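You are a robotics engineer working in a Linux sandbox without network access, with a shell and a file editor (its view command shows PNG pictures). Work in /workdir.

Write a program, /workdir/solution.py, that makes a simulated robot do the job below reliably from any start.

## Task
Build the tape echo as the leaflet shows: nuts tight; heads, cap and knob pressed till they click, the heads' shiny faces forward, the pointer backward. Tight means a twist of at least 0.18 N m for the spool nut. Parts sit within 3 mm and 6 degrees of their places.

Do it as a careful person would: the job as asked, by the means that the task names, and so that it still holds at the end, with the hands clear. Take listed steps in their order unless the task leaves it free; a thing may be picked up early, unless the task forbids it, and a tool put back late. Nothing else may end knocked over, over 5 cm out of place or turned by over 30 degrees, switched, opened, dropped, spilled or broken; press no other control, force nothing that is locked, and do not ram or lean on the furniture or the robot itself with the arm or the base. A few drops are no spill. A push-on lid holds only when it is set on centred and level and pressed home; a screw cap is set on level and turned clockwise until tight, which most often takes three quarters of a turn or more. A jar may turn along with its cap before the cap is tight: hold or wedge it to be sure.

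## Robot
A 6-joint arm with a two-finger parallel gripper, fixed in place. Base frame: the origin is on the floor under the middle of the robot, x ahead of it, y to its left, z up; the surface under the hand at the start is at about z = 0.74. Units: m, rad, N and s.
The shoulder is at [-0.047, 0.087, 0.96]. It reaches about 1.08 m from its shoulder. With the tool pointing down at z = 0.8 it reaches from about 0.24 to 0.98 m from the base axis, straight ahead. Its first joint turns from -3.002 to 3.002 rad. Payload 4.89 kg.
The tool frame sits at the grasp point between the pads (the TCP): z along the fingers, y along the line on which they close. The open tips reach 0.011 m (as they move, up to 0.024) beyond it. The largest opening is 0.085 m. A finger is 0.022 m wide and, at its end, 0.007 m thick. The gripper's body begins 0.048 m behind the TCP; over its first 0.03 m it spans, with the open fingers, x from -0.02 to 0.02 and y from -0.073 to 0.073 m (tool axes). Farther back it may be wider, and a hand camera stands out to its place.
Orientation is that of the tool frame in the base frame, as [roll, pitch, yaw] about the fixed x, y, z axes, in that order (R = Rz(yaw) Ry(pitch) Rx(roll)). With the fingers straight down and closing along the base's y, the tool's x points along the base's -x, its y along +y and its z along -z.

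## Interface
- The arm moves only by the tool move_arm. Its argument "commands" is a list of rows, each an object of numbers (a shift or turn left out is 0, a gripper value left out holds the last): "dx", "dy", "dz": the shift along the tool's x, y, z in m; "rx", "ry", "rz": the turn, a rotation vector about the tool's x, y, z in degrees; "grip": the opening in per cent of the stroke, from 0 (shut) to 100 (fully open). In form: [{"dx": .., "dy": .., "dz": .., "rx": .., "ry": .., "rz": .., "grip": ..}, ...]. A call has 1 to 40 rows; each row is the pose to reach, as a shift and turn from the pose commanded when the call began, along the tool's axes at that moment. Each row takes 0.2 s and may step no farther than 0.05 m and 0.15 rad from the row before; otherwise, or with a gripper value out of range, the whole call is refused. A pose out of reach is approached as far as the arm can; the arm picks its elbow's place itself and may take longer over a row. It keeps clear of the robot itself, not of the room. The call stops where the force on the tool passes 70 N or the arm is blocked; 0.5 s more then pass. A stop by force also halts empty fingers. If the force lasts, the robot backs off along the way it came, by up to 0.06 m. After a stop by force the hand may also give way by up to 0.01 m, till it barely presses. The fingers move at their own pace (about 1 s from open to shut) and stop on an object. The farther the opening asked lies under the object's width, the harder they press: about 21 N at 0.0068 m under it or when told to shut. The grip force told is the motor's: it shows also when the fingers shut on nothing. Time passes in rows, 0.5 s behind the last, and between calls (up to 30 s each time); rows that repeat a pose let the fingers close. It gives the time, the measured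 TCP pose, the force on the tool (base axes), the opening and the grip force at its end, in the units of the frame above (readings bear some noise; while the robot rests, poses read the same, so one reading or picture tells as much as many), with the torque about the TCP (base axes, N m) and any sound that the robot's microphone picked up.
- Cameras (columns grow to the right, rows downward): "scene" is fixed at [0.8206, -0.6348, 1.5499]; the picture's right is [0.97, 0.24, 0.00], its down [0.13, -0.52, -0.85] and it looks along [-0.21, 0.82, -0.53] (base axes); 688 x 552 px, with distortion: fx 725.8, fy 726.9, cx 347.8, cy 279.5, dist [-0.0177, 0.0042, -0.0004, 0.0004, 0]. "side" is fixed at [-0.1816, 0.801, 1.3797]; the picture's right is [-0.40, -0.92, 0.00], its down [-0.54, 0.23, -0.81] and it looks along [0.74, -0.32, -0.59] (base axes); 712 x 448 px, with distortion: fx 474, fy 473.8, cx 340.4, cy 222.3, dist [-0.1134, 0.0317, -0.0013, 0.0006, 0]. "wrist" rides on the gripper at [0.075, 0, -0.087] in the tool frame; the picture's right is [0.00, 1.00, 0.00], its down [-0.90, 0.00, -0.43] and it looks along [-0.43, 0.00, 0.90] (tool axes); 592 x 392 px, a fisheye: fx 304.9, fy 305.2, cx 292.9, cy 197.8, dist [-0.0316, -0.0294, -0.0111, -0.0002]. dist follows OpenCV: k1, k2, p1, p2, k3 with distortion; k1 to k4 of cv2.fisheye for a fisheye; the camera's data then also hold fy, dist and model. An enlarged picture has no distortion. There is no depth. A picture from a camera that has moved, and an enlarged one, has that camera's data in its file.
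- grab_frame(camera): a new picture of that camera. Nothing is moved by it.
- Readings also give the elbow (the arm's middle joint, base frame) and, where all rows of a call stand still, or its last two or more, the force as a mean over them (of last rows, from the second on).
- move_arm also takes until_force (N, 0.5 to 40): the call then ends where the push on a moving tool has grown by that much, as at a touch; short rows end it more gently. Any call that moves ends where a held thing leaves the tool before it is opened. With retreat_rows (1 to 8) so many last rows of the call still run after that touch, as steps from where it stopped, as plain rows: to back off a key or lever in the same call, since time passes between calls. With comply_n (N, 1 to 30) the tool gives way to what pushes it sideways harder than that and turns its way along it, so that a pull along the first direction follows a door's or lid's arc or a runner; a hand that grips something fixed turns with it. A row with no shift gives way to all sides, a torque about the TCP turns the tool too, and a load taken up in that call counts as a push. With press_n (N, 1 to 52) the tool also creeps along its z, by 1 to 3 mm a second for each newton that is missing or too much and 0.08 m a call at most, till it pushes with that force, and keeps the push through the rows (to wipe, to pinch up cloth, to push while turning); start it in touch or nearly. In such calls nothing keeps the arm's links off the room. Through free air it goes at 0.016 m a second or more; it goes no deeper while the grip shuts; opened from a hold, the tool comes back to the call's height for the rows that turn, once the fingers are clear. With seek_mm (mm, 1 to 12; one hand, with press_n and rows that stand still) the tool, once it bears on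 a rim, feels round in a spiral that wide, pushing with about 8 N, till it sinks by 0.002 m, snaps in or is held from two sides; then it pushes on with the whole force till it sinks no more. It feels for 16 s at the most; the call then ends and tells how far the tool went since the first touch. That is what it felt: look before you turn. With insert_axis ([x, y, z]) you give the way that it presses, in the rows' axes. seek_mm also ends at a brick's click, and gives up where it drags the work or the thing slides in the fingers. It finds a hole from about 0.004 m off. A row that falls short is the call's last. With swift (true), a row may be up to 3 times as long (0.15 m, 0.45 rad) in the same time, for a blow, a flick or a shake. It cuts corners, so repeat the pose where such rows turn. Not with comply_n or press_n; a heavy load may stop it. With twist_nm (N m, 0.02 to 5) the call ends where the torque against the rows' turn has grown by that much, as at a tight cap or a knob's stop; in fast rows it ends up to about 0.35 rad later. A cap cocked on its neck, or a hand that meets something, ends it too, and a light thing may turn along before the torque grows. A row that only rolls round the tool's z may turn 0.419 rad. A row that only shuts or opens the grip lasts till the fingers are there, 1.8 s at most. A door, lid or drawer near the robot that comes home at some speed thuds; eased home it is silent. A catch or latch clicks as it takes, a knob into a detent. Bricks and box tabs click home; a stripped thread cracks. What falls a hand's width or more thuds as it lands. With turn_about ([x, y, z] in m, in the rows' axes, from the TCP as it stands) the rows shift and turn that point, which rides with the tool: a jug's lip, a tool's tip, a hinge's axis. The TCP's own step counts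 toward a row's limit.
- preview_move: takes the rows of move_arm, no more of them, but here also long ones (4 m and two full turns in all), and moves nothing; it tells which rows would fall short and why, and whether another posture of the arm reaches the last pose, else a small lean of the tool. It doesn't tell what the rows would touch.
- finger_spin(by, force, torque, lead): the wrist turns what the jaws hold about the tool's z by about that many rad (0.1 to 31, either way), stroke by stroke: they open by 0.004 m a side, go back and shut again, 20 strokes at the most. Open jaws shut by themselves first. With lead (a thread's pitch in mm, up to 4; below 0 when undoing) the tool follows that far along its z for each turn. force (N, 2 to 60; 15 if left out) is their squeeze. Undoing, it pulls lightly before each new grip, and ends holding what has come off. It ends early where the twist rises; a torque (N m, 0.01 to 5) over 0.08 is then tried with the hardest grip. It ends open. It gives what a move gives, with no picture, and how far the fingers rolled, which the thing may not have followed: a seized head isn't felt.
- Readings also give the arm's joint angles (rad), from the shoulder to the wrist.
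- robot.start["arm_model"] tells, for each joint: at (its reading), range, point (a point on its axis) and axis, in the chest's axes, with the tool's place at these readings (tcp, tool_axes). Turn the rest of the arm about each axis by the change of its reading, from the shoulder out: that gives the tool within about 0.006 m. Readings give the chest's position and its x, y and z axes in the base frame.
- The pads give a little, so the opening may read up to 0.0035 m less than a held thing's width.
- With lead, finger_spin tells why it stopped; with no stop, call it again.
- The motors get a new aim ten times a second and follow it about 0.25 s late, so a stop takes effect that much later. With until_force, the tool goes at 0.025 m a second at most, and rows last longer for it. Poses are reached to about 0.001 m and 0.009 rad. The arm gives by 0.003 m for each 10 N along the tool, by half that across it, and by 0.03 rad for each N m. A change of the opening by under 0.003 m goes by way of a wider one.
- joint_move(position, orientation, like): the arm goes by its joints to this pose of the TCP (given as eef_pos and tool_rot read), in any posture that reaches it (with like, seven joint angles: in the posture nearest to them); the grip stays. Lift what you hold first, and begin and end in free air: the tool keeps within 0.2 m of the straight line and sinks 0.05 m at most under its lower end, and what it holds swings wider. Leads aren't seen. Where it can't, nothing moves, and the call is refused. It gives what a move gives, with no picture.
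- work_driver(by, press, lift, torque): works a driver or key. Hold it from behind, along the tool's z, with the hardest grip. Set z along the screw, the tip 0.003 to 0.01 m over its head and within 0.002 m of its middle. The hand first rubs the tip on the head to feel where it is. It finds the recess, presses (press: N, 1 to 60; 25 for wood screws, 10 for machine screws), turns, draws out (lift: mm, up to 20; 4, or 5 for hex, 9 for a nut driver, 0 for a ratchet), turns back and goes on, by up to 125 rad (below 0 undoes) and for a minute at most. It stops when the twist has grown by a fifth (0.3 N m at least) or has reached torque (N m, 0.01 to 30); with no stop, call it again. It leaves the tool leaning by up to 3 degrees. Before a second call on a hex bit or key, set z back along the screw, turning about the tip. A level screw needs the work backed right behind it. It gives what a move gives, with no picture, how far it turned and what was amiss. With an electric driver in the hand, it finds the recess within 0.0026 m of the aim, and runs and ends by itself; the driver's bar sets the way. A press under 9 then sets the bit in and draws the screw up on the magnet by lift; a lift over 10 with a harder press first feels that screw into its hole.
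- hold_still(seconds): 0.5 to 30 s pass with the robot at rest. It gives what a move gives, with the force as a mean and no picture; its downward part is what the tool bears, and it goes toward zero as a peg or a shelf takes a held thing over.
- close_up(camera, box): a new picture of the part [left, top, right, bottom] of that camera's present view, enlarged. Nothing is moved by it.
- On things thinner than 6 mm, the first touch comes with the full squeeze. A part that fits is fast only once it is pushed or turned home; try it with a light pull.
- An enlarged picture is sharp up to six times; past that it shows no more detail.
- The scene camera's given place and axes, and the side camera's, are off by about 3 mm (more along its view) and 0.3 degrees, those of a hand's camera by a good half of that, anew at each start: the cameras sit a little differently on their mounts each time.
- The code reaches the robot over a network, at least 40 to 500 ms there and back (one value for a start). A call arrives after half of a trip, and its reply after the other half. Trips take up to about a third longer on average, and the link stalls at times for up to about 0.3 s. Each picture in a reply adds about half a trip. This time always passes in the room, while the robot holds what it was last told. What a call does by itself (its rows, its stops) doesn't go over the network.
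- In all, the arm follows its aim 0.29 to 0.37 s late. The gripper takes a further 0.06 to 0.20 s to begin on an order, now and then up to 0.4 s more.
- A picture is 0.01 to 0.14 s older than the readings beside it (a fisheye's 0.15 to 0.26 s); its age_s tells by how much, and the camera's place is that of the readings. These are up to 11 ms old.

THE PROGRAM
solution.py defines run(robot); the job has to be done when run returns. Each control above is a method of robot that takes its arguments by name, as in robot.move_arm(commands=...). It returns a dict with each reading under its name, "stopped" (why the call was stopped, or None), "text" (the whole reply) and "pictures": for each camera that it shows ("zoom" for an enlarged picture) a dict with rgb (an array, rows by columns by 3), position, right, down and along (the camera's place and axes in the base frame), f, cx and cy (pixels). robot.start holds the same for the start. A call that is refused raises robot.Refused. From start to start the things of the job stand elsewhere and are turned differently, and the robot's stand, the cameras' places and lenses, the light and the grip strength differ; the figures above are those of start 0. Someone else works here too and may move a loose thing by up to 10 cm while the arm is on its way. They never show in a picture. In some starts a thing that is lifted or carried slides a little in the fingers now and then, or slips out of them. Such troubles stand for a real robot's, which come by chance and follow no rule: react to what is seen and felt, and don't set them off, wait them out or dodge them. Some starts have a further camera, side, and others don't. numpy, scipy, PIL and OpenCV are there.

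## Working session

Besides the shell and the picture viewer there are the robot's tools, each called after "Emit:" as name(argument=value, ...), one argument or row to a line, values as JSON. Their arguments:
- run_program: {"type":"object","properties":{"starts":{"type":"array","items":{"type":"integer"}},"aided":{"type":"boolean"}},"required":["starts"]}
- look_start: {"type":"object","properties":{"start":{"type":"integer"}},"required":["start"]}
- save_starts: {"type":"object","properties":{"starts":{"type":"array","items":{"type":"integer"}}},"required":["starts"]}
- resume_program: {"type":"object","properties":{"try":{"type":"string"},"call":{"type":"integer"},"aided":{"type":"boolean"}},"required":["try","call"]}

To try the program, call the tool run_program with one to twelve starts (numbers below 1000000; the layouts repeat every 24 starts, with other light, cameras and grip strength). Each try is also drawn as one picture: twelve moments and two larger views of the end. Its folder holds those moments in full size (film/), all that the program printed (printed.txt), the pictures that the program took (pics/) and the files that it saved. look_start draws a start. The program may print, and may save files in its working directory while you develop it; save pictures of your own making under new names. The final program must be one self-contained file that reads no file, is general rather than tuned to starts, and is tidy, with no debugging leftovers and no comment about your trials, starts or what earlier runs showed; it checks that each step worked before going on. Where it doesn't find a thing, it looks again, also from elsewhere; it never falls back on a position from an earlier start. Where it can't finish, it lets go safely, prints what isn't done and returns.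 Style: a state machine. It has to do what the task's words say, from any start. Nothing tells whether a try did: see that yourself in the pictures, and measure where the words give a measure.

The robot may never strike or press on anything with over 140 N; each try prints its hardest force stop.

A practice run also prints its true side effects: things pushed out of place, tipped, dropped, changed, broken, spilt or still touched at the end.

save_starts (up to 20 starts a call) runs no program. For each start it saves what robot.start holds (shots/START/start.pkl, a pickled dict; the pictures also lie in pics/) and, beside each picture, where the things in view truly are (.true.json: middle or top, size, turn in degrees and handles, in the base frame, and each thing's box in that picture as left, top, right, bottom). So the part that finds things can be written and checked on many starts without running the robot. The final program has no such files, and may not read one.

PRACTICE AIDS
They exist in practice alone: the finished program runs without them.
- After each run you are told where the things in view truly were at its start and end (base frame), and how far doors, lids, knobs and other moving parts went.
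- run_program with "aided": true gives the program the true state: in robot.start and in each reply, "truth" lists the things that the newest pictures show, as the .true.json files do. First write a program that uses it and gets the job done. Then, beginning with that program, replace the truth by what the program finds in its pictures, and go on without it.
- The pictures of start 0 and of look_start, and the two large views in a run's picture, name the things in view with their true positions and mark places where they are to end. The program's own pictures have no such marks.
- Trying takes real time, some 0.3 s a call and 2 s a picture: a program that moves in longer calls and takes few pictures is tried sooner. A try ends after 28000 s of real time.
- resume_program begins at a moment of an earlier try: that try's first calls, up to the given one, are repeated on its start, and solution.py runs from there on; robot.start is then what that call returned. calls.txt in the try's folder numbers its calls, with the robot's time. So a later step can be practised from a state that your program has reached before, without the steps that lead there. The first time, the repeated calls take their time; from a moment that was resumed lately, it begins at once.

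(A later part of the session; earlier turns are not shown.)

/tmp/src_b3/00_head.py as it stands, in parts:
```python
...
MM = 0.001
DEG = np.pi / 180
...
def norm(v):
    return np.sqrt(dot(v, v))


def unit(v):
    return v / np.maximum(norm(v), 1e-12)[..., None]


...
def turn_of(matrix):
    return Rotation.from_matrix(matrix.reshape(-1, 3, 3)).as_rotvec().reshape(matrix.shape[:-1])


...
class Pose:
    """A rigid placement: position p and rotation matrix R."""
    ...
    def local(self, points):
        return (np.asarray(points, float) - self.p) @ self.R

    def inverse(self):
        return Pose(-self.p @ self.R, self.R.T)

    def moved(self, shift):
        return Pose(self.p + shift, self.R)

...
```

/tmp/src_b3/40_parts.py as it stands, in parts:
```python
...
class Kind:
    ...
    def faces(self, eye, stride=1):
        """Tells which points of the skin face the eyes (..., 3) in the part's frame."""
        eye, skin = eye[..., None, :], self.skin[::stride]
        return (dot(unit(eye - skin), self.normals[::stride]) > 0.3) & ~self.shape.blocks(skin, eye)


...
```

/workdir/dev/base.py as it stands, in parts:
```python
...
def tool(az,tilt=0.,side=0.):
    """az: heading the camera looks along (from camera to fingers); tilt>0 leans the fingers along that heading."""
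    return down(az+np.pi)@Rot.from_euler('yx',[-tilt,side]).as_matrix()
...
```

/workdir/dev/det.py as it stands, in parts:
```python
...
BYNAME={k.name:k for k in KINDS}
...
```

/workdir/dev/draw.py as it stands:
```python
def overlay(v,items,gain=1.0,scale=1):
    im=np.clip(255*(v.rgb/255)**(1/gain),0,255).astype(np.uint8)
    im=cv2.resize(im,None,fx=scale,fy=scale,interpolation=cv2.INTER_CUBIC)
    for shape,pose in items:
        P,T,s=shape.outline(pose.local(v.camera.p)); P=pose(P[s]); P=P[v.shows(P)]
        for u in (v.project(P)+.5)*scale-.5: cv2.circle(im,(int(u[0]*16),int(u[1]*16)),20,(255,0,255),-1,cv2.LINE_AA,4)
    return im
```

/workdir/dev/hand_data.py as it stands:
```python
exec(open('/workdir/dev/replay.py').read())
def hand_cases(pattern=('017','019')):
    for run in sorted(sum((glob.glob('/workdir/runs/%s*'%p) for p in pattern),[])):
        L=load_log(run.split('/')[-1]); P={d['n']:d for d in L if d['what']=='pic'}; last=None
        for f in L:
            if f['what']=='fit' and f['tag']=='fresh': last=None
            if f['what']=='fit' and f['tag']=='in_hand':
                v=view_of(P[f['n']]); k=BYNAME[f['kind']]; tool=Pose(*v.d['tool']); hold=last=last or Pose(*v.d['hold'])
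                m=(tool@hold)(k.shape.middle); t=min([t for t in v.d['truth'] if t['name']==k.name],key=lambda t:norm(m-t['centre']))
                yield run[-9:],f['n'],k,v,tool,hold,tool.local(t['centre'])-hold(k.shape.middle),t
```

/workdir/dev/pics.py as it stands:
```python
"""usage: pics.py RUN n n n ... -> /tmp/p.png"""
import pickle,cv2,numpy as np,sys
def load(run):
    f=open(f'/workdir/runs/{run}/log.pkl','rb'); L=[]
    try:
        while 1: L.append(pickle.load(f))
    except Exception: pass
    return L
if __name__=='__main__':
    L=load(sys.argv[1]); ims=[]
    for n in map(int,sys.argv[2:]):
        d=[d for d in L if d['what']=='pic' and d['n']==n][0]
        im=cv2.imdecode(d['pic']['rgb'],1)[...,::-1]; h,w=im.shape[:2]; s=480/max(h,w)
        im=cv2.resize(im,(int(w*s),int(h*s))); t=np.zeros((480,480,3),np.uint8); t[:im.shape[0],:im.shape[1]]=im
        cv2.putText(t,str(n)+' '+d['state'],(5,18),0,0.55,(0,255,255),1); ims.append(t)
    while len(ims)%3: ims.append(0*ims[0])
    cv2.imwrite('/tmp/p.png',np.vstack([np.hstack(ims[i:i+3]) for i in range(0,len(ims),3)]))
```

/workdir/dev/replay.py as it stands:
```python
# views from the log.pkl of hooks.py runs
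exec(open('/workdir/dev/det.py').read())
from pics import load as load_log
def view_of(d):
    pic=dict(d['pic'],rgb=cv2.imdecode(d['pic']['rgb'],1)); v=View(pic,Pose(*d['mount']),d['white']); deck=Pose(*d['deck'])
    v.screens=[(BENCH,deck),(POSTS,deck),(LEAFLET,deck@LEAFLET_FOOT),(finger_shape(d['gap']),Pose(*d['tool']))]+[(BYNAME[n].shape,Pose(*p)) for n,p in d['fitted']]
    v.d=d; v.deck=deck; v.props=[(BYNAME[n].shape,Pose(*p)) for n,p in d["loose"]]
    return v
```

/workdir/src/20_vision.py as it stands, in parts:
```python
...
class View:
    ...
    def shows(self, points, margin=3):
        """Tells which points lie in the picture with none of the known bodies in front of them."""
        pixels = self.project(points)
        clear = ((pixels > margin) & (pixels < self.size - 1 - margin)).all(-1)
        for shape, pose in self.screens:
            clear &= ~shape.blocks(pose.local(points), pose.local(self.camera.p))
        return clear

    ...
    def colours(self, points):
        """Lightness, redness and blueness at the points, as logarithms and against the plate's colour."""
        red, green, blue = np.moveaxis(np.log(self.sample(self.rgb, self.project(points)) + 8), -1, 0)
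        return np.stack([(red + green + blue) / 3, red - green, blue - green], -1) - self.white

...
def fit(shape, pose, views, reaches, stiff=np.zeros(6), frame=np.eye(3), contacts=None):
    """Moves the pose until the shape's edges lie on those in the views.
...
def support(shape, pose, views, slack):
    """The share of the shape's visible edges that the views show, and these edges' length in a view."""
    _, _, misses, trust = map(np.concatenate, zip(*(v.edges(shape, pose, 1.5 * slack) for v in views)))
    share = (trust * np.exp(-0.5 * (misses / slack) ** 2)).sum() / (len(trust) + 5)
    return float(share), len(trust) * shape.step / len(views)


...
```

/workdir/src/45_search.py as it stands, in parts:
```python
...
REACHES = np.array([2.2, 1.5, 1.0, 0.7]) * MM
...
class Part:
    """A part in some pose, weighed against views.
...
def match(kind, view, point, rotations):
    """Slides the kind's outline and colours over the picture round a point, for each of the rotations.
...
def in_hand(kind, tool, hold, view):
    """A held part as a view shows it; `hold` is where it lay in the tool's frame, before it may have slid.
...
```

```bash
cd /workdir; echo == 47; python3 dev/story.py 024_start47 "spool nut" | cut -c1-200 | grep -v "^SEARCH$" | tail -42 | head -40; echo; python3 dev/story.py 024_start47 "knob" | cut -c1-200 | grep -v "^SEARCH$"
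```

```text
== 47
INSPECT rec:FLAT 0.32 [-177,-140,-49] t90 e7 T180 rec:FLAT 0.57 [-177,-145,-56] t180 e2 T180
PICK direct False askew False tilt 45 tip [-3.5, -6.1, -1.1] width 26.0 open 38.0 fre:FLAT 0.74 [-178,-145,-56] t180 e2 T180 <stop 5: the force on the tool  F[1, 0, 1]>
INSPECT rec:FLAT 0.29 [-176,-139,-49] t90 e7 T180 rec:FLAT 0.49 [-177,-144,-56] t180 e2 T180 rec:FLAT 0.61 [-177,-144,-56] t180 e2 T180
PICK direct False askew False tilt 45 tip [-1.2, 7.0, -1.1] width 26.0 open 38.0 fre:FLAT 0.84 [-176,-145,-56] t180 e2 T180 gap24.7
SET_DOWN direct False askew False tilt 11 tip [-0.0, 2.7, 12.6] width 26.0 open 38.0 in_:FLAT 0.84 [-184,-62,-11] t105 e2 T105 change [1.7, -0.0, -0.2] [-0.0, -0.1, -0.0] <stop 14: the force on the to
INSPECT rec:FLAT 0.80 [-188,-60,-37] t90 e1 T90 rec:FLAT 0.46 [-188,-59,-37] t90 e1 T90 rec:FLAT 0.48 [-188,-59,-37] t90 e1 T90
PICK direct False askew False tilt 22 tip [0.0, -0.0, 6.0] width 26.0 open 38.0 fre:FLAT 0.69 [-189,-60,-37] t90 e2 T90 gap25.0
SET_DOWN in_:FLAT 0.44 [-181,-60,-16] t40 e2 T40 change [-0.0, -0.0, 0.7] [0.0, -0.0, -0.0] <stop 14: the force on the tool F[0, 0, 1]>
INSPECT rec:FLAT 0.51 [-187,-61,-44] t0 e2 T0 rec:FLAT 0.63 [-187,-61,-44] t0 e2 T0
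PICK direct True askew False tilt 0 tip [-0.0, -0.0, 3.5] width 26.0 open 38.0 fre:FLAT 0.78 [-187,-61,-44] t0 e2 T0 gap24.9
LETTING FALL spool nut [85.0, 33.7, 76.7] gap0.0
CHECK on_:FLAT 0.03 [78,46,36] t0 e25 T0 on_:FLAT 0.05 [78,46,39] t0 e26 T0 on_:FLAT 0.07 [78,46,39] t0 e26 T0
INSPECT rec:FLAT 0.20 [-374,-74,-49] t90 e328 T0 rec:LODG 0.11 [-371,-60,-41] t120 e319 T0
INSPECT rec:FLAT 0.39 [-175,-190,-49] t90 e266 T0 rec:LODG 0.30 [-158,-186,-49] t111 e257 T0 rec:FLAT 0.27 [-143,-188,-49] t90 e255 T0
SEARCH str:LODG 0.41 [-162,-167,-22] t76 e235 T0 str:FLAT 0.35 [-155,-187,-49] t90 e257 T0
INSPECT rec:FLAT 0.36 [-180,-164,-49] t90 e245 T0 rec:LODG 0.16 [-168,-148,-39] t90 e224 T0 rec:FLAT 0.13 [-169,-153,-49] t90 e232 T0
INSPECT rec:FLAT 0.49 [-155,-182,-56] t0 e254 T0 rec:LODG 0.42 [-153,-187,-47] t118 e256 T0 rec:FLAT 0.23 [-150,-189,-49] t90 e257 T0
SEARCH str:LODG 0.38 [-220,199,-38] t131 e219 T0
INSPECT rec:LEAN 0.20 [-222,119,-52] t36 e180 T0 rec:LEAN 0.24 [-225,118,-56] t3 e184 T0 rec:FLAT 0.25 [-213,111,-49] t90 e168 T0
INSPECT
SEARCH str:LODG 0.27 [-91,-167,-47] t84 e226 T0 str:LODG 0.35 [-191,-185,-49] t95 e268 T0
INSPECT rec:FLAT 0.37 [-86,-179,-49] t90 e238 T0 rec:LODG 0.15 [-75,-175,-54] t55 e235 T0
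INSPECT rec:FLAT 0.29 [-200,-186,-49] t90 e273 T0 rec:FLAT 0.26 [-182,-192,-49] t90 e270 T0 rec:FLAT 0.18 [-179,-189,-49] t90 e267 T0
INSPECT rec:FLAT 0.24 [-201,-173,-49] t90 e262 T0 rec:FLAT 0.19 [-206,-182,-49] t90 e272 T0 rec:LODG 0.17 [-190,-187,-50] t91 e270 T0
SEARCH str:LODG 0.43 [-112,117,-27] t99 e95 T0
INSPECT rec:FLAT 0.54 [-108,94,13] t90 e58 T0 rec:LODG 0.24 [-112,86,20] t100 e53 T0 rec:FLAT 0.21 [-116,90,13] t90 e60 T0
SEARCH str:LODG 0.35 [-183,-169,-34] t69 e247 T0
INSPECT rec:FLAT 0.50 [-179,-161,-49] t90 e243 T0 rec:FLAT 0.16 [-188,-151,-56] t0 e241 T0 rec:LODG 0.15 [-191,-164,-54] t47 e252 T0
SEARCH str:FLAT 0.53 [4,4,13] t90 e93 T0 str:LODG 0.31 [-104,-164,-50] t115 e225 T0 str:FLAT 0.25 [-5,-45,13] t90 e118 T0
INSPECT rec:FLAT 0.24 [8,2,13] t90 e98 T0 rec:FLAT 0.23 [6,4,13] t90 e95 T0 rec:FLAT 0.20 [-2,6,13] t90 e87 T0
INSPECT
INSPECT rec:FLAT 0.18 [6,-39,13] t90 e120 T0 rec:FLAT 0.27 [16,-32,13] t90 e123 T0 rec:FLAT 0.11 [20,-32,13] t90 e120 T0
SEARCH str:FLAT 0.32 [-119,-183,-49] t90 e245 T0 str:FLAT 0.26 [-132,-160,-49] t90 e226 T0
INSPECT rec:FLAT 0.27 [-106,-195,-49] t90 e254 T0 rec:LODG 0.21 [-111,-188,-39] t59 e245 T0 rec:FLAT 0.13 [-92,-208,-49] t90 e265 T0
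INSPECT
SEARCH str:LODG 0.67 [96,58,27] t3 e1 T0 str:FLAT 0.43 [12,7,13] t90 e100 T0 str:LODG 0.27 [-12,2,6] t38 e82 T0 str:LODG 0.39 [-13,-34,27] t91 e103 T0 str:FLAT 0.36 [-80,12,13] t90 e37 T0
INSPECT rec:FLAT 0.27 [101,71,13] t90 e18 T0 rec:LODG 0.74 [97,59,24] t0 e2 T0
PICK direct True askew False tilt 0 tip [-0.0, -0.0, 3.5] width 26.0 open 38.0 fre:FLAT 0.89 [97,59,24] t0 e2 T0 gap26.2
CARRY in_:FLAT 0.83 [80,47,52] t0 e2 T0 change [0.5, -0.0, -0.4] [-0.0, -0.3, -0.0]
INSERT gap26.2 gap26.2 gap26.2 <stop 8: the force on the tool  F[2, -2, 0]>

INSPECT rec:FLAT 0.80 [277,14,-41] t0 e2 T0
PICK direct True askew False tilt 5 tip [-0.3, 0.2, 5.3] width 23.6 open 40.0 fre:FLAT 0.81 [276,14,-41] t0 e2 T0 gap23.1
LETTING FALL speed knob [19.9, 34.9, 76.6] gap0.1
CHECK on_:FLAT 0.06 [0,50,16] t0 e19 T7 on_:FLAT 0.06 [0,50,16] t0 e19 T7 on_:FLAT 0.07 [0,50,17] t0 e19 T7
INSPECT rec:FLAT 0.63 [-97,-181,-48] t90 e257 T7 rec:FLAT 0.27 [-100,-185,-53] t0 e263 T7 rec:FLAT 0.27 [-92,-194,-48] t90 e265 T7
INSPECT rec:FLAT 0.54 [-167,-161,-48] t90 e279 T7 rec:LODG 0.31 [-161,-159,-52] t26 e276 T7 rec:FLAT 0.25 [-168,-172,-53] t0 e289 T7
INSPECT rec:FLAT 0.33 [-165,-161,-48] t90 e278 T7 rec:FLAT 0.30 [-174,-167,-48] t90 e289 T7 rec:FLAT 0.31 [-171,-169,-48] t90 e288 T7
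INSPECT rec:FLAT 0.38 [-187,-174,-48] t90 e302 T7 rec:FLAT 0.34 [-184,-182,-48] t90 e306 T7 rec:FLAT 0.30 [-176,-172,-53] t180 e294 T7
INSPECT rec:FLAT 0.53 [-84,-192,-48] t90 e260 T7 rec:FLAT 0.30 [-88,-185,-48] t90 e256 T7 rec:FLAT 0.25 [-88,-188,-53] t0 e260 T7
SEARCH str:FLAT 0.41 [-107,-174,-48] t90 e255 T7 str:FLAT 0.27 [-134,-174,-53] t0 e271 T7
INSPECT rec:FLAT 0.33 [-100,-175,-48] t90 e253 T7 rec:FLAT 0.32 [-92,-189,-48] t90 e261 T7 rec:FLAT 0.24 [-86,-189,-53] t0 e260 T7
INSPECT rec:FLAT 0.31 [-137,-187,-48] t90 e281 T7 rec:FLAT 0.19 [-133,-176,-53] t0 e271 T7 rec:FLAT 0.16 [-115,-168,-48] t90 e254 T7
SEARCH str:FLAT 0.32 [-101,-170,-53] t0 e250 T7
INSPECT rec:FLAT 0.32 [-137,-187,-48] t90 e281 T7 rec:FLAT 0.22 [-154,-181,-53] t0 e287 T7 rec:LODG 0.23 [-156,-165,-34] t106 e273 T7
INSPECT rec:FLAT 0.38 [-94,-175,-48] t90 e250 T7 rec:FLAT 0.28 [-102,-172,-53] t0 e252 T7 rec:FLAT 0.24 [-85,-187,-53] t0 e258 T7
SEARCH str:FLAT 0.64 [15,41,9] t0 e3 T7
INSPECT rec:FLAT 0.70 [16,42,9] t0 e3 T7
PICK direct True askew False tilt 0 tip [0.0, 0.0, 5.3] width 23.6 open 40.0 fre:FLAT 0.77 [15,41,9] t0 e3 T7 gap23.3
CARRY in_:FLAT 0.71 [-1,51,55] t1 e2 T0 change [0.9, 0.0, 0.3] [-0.0, 1.0, 5.3]
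INSERT <heard: snap F[-5, 0, 4]> gap23.3
CHECK on_:FLAT 0.74 [0,50,12] t0 e3 T0
REVIEW on_:FLAT 0.88 [-48,-50,14] t0 e2 T0 on_:FLAT 0.84 [-18,-50,17] t0 e4 T0 on_:FLAT 0.86 [12,-50,16] t0 e4 T0 on_:FLAT 0.77 [-98,-64,16] t0 e3 T0 on_:FLAT 0.86 [-112,-12,14] t0 e1 T0 on_:FLAT 0.50
```

```bash
cd /workdir; python3 - <<'E'
import re,glob,numpy as np,collections
S=collections.defaultdict(list)
for f in sorted(glob.glob('runs/02[14]_start*/log.txt')):
    L=open(f).read().split('\n'); st=''
    for i,l in enumerate(L):
        if re.match('[A-Z_]+ ',l): st=l.split()[0]
        m=re.match(r'\s+in_hand \w+ (.*) sc (\S+) .*tilt (\S+) yaw.*err (\[.*?\]) true tilt (\d+)',l)
        if m:
            e=np.array(eval(m[4])); S[m[1]].append(np.hypot(*e[:2]))
            if np.hypot(*e[:2])>2.6 and np.linalg.norm(e)<40: print(f[5:16],L[i-1].strip(),st,m[1],m[2],m[4],'tilt',m[3],m[5],L[i+1].strip())
for k,v in S.items(): print(k,len(v),np.percentile(v,[50,90]).round(1))
E
cat dev/hand_test.py | head -30
```

```text
024_start51 picture 53 SET_DOWN play head 0.15 [8.7, -3.2, 3.1] tilt 84.4 90 change [3.6, -0.0, -4.1] [0.0, -14.0, 0.0]
024_start53 picture 119 CARRY capstan sleeve 0.52 [5.1, 4.2, -6.8] tilt 13.6 0 change [-5.8, 0.0, 6.8] [-0.1, -13.4, -0.0]
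024_start53 picture 120 CARRY capstan sleeve 0.45 [3.3, 4.3, -9.9] tilt 0.1 13 change [-1.0, 0.0, 1.0] [-0.1, 0.1, -0.0]
024_start53 picture 121 INSERT capstan sleeve 0.54 [4.7, 4.4, -10.9] tilt 0.2 13 change [-0.9, 0.0, 1.1] [-0.1, 0.0, -0.0]
head 36 [0.6 1. ]
roller 65 [0.4 0.9]
cover 3 [0.8 1.3]
sleeve 5 [0.8 1.3]
cap 6 [0.4 1. ]
spool 7 [0.6 0.9]
nut 6 [0.5 0.9]
knob 18 [0.5 0.8]
erase head 18 [0.6 1.3]
record head 23 [0.7 1.2]
play head 21 [0.5 1.1]
head cover 22 [0.7 1.3]
guide roller 40 [0.7 1.2]
capstan sleeve 19 [0.6 5.6]
pinch roller 19 [0.7 0.9]
roller cap 33 [1.1 2.2]
full spool 16 [0.9 1.2]
empty spool 15 [0.7 1.2]
spool nut 40 [0.5 1. ]
speed knob 22 [0.7 1.5]
exec(open('/workdir/dev/hand_data.py').read())
out=collections.defaultdict(list)
for run,n,k,v,tool,hold,tr,t in hand_cases():
    p=in_hand(k,tool,hold,v); h=tool.inverse()@p.pose; d=h(k.shape.middle)-hold(k.shape.middle)
    out[k.name].append('%s/%d(%.1f %.1f %.1f p%.0f s%.2f|%.1f %.1f %.1f)'%(run.split('t')[-1],n,*d/MM,(turn_of(h.R@hold.R.T))[1]/DEG,p.score,*tr/MM))
for k,r in out.items(): print(k,'\n   ',' '.join(r))
```

```bash
cd /workdir; cat > /tmp/t5.py <<'E'
exec(open('/workdir/dev/replay.py').read())
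ims=[]
for run,n in (('024_start53',119),('024_start53',120),('024_start51',53)):
    d=[d for d in load_log(run) if d['what']=='pic' and d['n']==n][0]; v=view_of(d); kind=BYNAME[d['part'][0]]; tool=Pose(*d['tool']); hold=Pose(*d['hold'])
    p=in_hand(kind,tool,hold,v); P=tool@hold
    ray=unit(P(kind.shape.middle)-v.camera.p)
    k=[Part(kind,fit(kind.shape,P.moved(dd*MM*ray),[v],np.r_[3*MM,REACHES],np.array([0.1,5,0.1,100,3,100]),tool.R),[v]) for dd in (0,3)]
    print(run,n,p.score,[(q.score,support(kind.shape,q.pose,[v],.35*MM)) for q in k+[p]]); seen=kind.faces(P.local(v.camera.p))&v.shows(P(kind.skin)); print(np.percentile(v.colours(P(kind.skin))[seen],[10,50,90],axis=0).round(2).tolist())
    for q in (P,p.pose): ims.append(cv2.resize(overlay(v,[(kind.shape,q)],1.5),(480,480))[...,::-1])
cv2.imwrite('/tmp/p.png',np.vstack([np.hstack(ims[0::2]),np.hstack(ims[1::2])]))
E
python3 /tmp/t5.py
```

```text
024_start53 119 0.5054642371213675 [(np.float64(0.4270411371145031), (0.4300584234521492, 0.0945)), (np.float64(0.40655675998835383), (0.40135983173606604, 0.096)), (np.float64(0.5054642371213675), (0.339147042138855, 0.10200000000000001))]
[[-1.92, 0.17, -0.83], [-0.92, 0.19, -0.58], [-0.54, 0.32, -0.36]]
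024_start53 120 0.5306289685233004 [(np.float64(0.4187075951475528), (0.37580610740999565, 0.10350000000000001)), (np.float64(0.4531395905710931), (0.40977378113332674, 0.1125)), (np.float64(0.5306289685233004), (0.3866025012891729, 0.114))]
[[-1.03, 0.15, -0.63], [-0.71, 0.17, -0.56], [-0.62, 0.23, -0.53]]
024_start51 53 0.15584923301320047 [(np.float64(0.0642937175652629), (0.09691028795295795, 0.168)), (np.float64(0.07811494877842305), (0.11609599222622749, 0.17250000000000001)), (np.float64(0.15584923301320047), (0.1594045682073642, 0.135))]
[[-2.15, -0.56, -0.44], [-1.65, -0.48, -0.33], [-1.16, -0.02, -0.06]]
```

View /tmp/p.png

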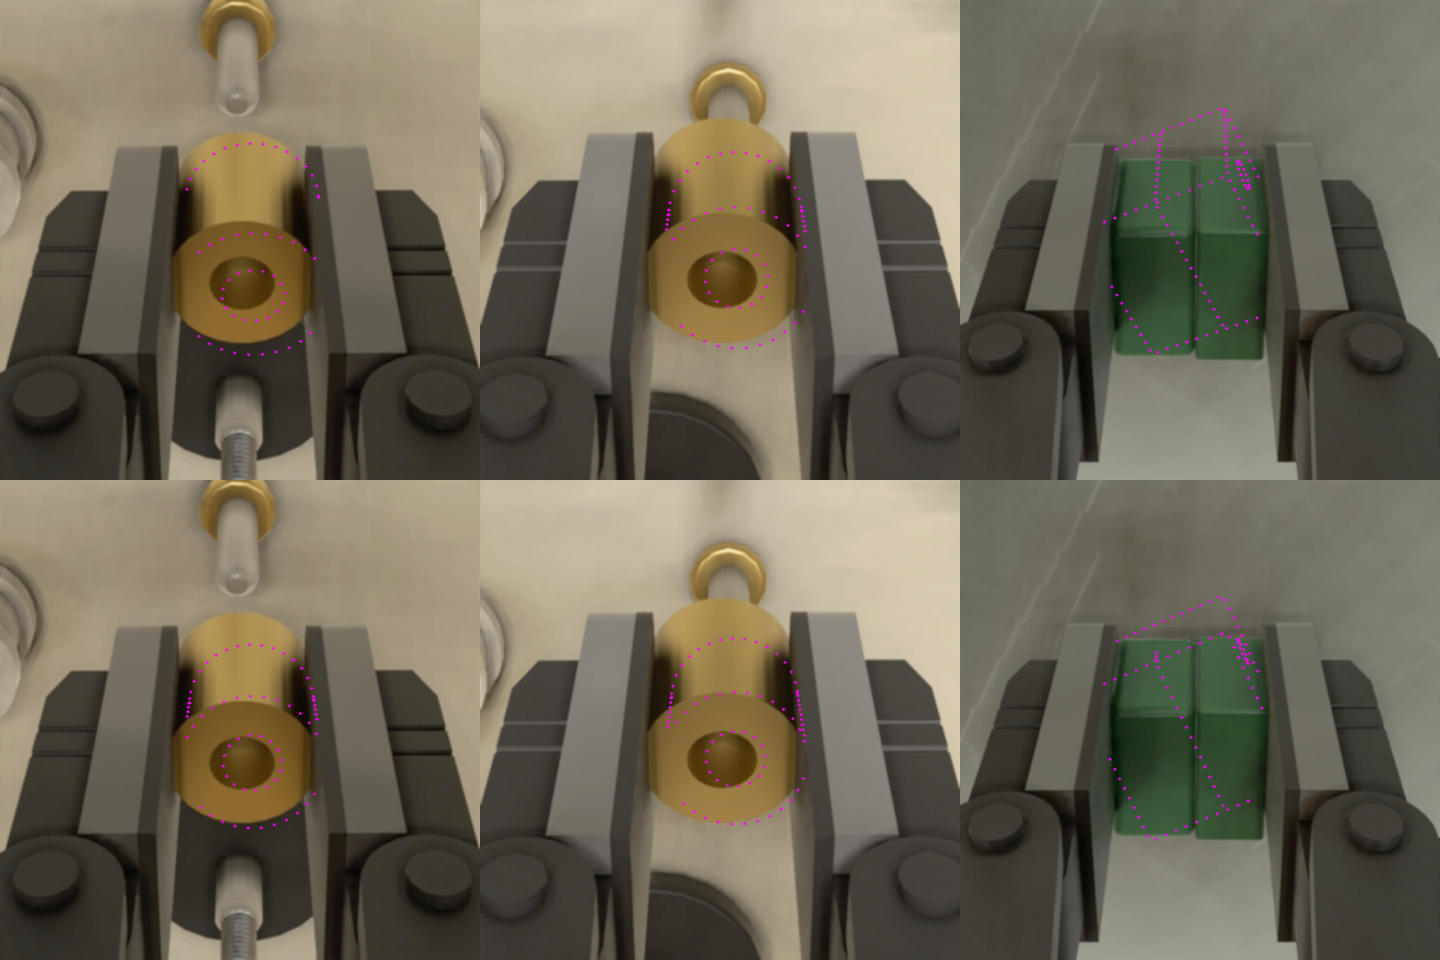

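```bash
cd /workdir; grep -h calibrated runs/024_start*/log.txt | cut -c1-170; cat > /tmp/t5.py <<'E'
exec(open('/workdir/dev/replay.py').read())
ims=[]
for run,n in (('024_start53',119),):
    d=[d for d in load_log(run) if d['what']=='pic' and d['n']==n][0]; v=view_of(d); kind=BYNAME[d['part'][0]]; tool=Pose(*d['tool']); hold=Pose(*d['hold'])
    P=tool@hold; ray=unit(P(kind.shape.middle)-v.camera.p)
    for dd,reaches in ((0,np.r_[3*MM,REACHES]),(3,np.r_[3*MM,REACHES]),(-3,np.r_[3*MM,REACHES]),(0,np.r_[3*MM,REACHES].repeat(3))):
        q=fit(kind.shape,P.moved(dd*MM*ray),[v],reaches,np.array([0.1,5,0.1,100,3,100]),tool.R)
        h=tool.inverse()@q; print(dd,(h(kind.shape.middle)-hold(kind.shape.middle))/MM,turn_of(h.R@hold.R.T)/DEG,Part(kind,q,[v]).score)
        ims.append(cv2.resize(overlay(v,[(kind.shape,q)],1.5),(640,640))[120:520,120:520,::-1])
cv2.imwrite('/tmp/p.png',np.hstack(ims))
E
python3 /tmp/t5.py
```

```text
   calibrated [ 0.7858 -0.1203  0.8028] -90.1235908574909 [0.5, 1.3, -1.0] [4.1, -2.9, 0.7] [0.95, 0.92, 0.9, 0.89, 0.94, 0.92]
   calibrated [0.7099 0.3991 0.8016] -45.095261079943135 [-0.9, -0.6, -0.9] [-1.9, 1.0, 3.5] [0.96, 0.87, 0.92, 0.92, 0.95, 0.89]
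   calibrated [ 0.6351 -0.2203  0.802 ] -90.13658589727548 [2.3, -0.5, 0.5] [-1.8, 1.7, 3.0] [0.93, 0.89, 0.89, 0.91, 0.92, 0.87]
   calibrated [0.7454 0.4354 0.8004] -44.89661624225869 [-1.1, 0.1, 0.4] [-2.7, 1.5, 3.8] [0.97, 0.84, 0.92, 0.92, 0.95, 0.89]
   calibrated [0.6035 0.5056 0.8017] -44.901473725674336 [-0.5, -0.2, 0.6] [-0.3, -0.6, -0.1] [0.96, 0.91, 0.88, 0.89, 0.95, 0.9]
   calibrated [0.5694 0.5401 0.8015] -45.09910798165545 [1.0, -1.5, -0.8] [0.4, -2.4, -0.5] [0.95, 0.86, 0.92, 0.9, 0.94, 0.91]
   calibrated [0.6398 0.4711 0.8015] -44.91575793763765 [0.3, -1.0, -0.3] [0.3, 0.5, -1.3] [0.97, 0.91, 0.91, 0.88, 0.95, 0.9]
   calibrated [0.6758 0.5052 0.8015] -45.014322805948815 [1.3, 0.1, -0.1] [1.3, 1.6, -0.1] [0.96, 0.9, 0.91, 0.91, 0.94, 0.84]
   calibrated [0.675  0.4343 0.8016] -45.006029050495755 [0.1, -1.8, -3.5] [1.1, -0.7, 1.5] [0.97, 0.9, 0.91, 0.93, 0.95, 0.9]
   calibrated [0.6047 0.5047 0.8012] -44.8383641059641 [-0.4, -1.5, -0.6] [-0.0, 1.1, 1.5] [0.94, 0.86, 0.9, 0.91, 0.95, 0.91]
   calibrated [0.6754 0.5054 0.8018] -45.0692989916214 [-0.3, 0.2, -0.6] [-0.7, -1.5, -0.4] [0.96, 0.87, 0.92, 0.91, 0.95, 0.9]
   calibrated [0.8173 0.2226 0.8011] -45.08021001451268 [0.2, -0.2, 1.8] [1.9, -0.3, 0.3] [0.97, 0.85, 0.89, 0.93, 0.95, 0.92]
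0 [ 0.5886 -0.4004  1.2598] [-0.0931 -0.0897 -0.0003] 0.4270411371145031
3 [-1.082  -0.2984  3.4657] [-0.0712 -0.1536 -0.0003] 0.40655675998835383
-3 [ 2.2045 -0.3715 -0.9555] [-0.0825 -0.1797 -0.0004] 0.3923931162963703
0 [ 0.8606 -0.0829  0.7728] [-0.0209 -0.0642 -0.    ] 0.37593860932662987
```

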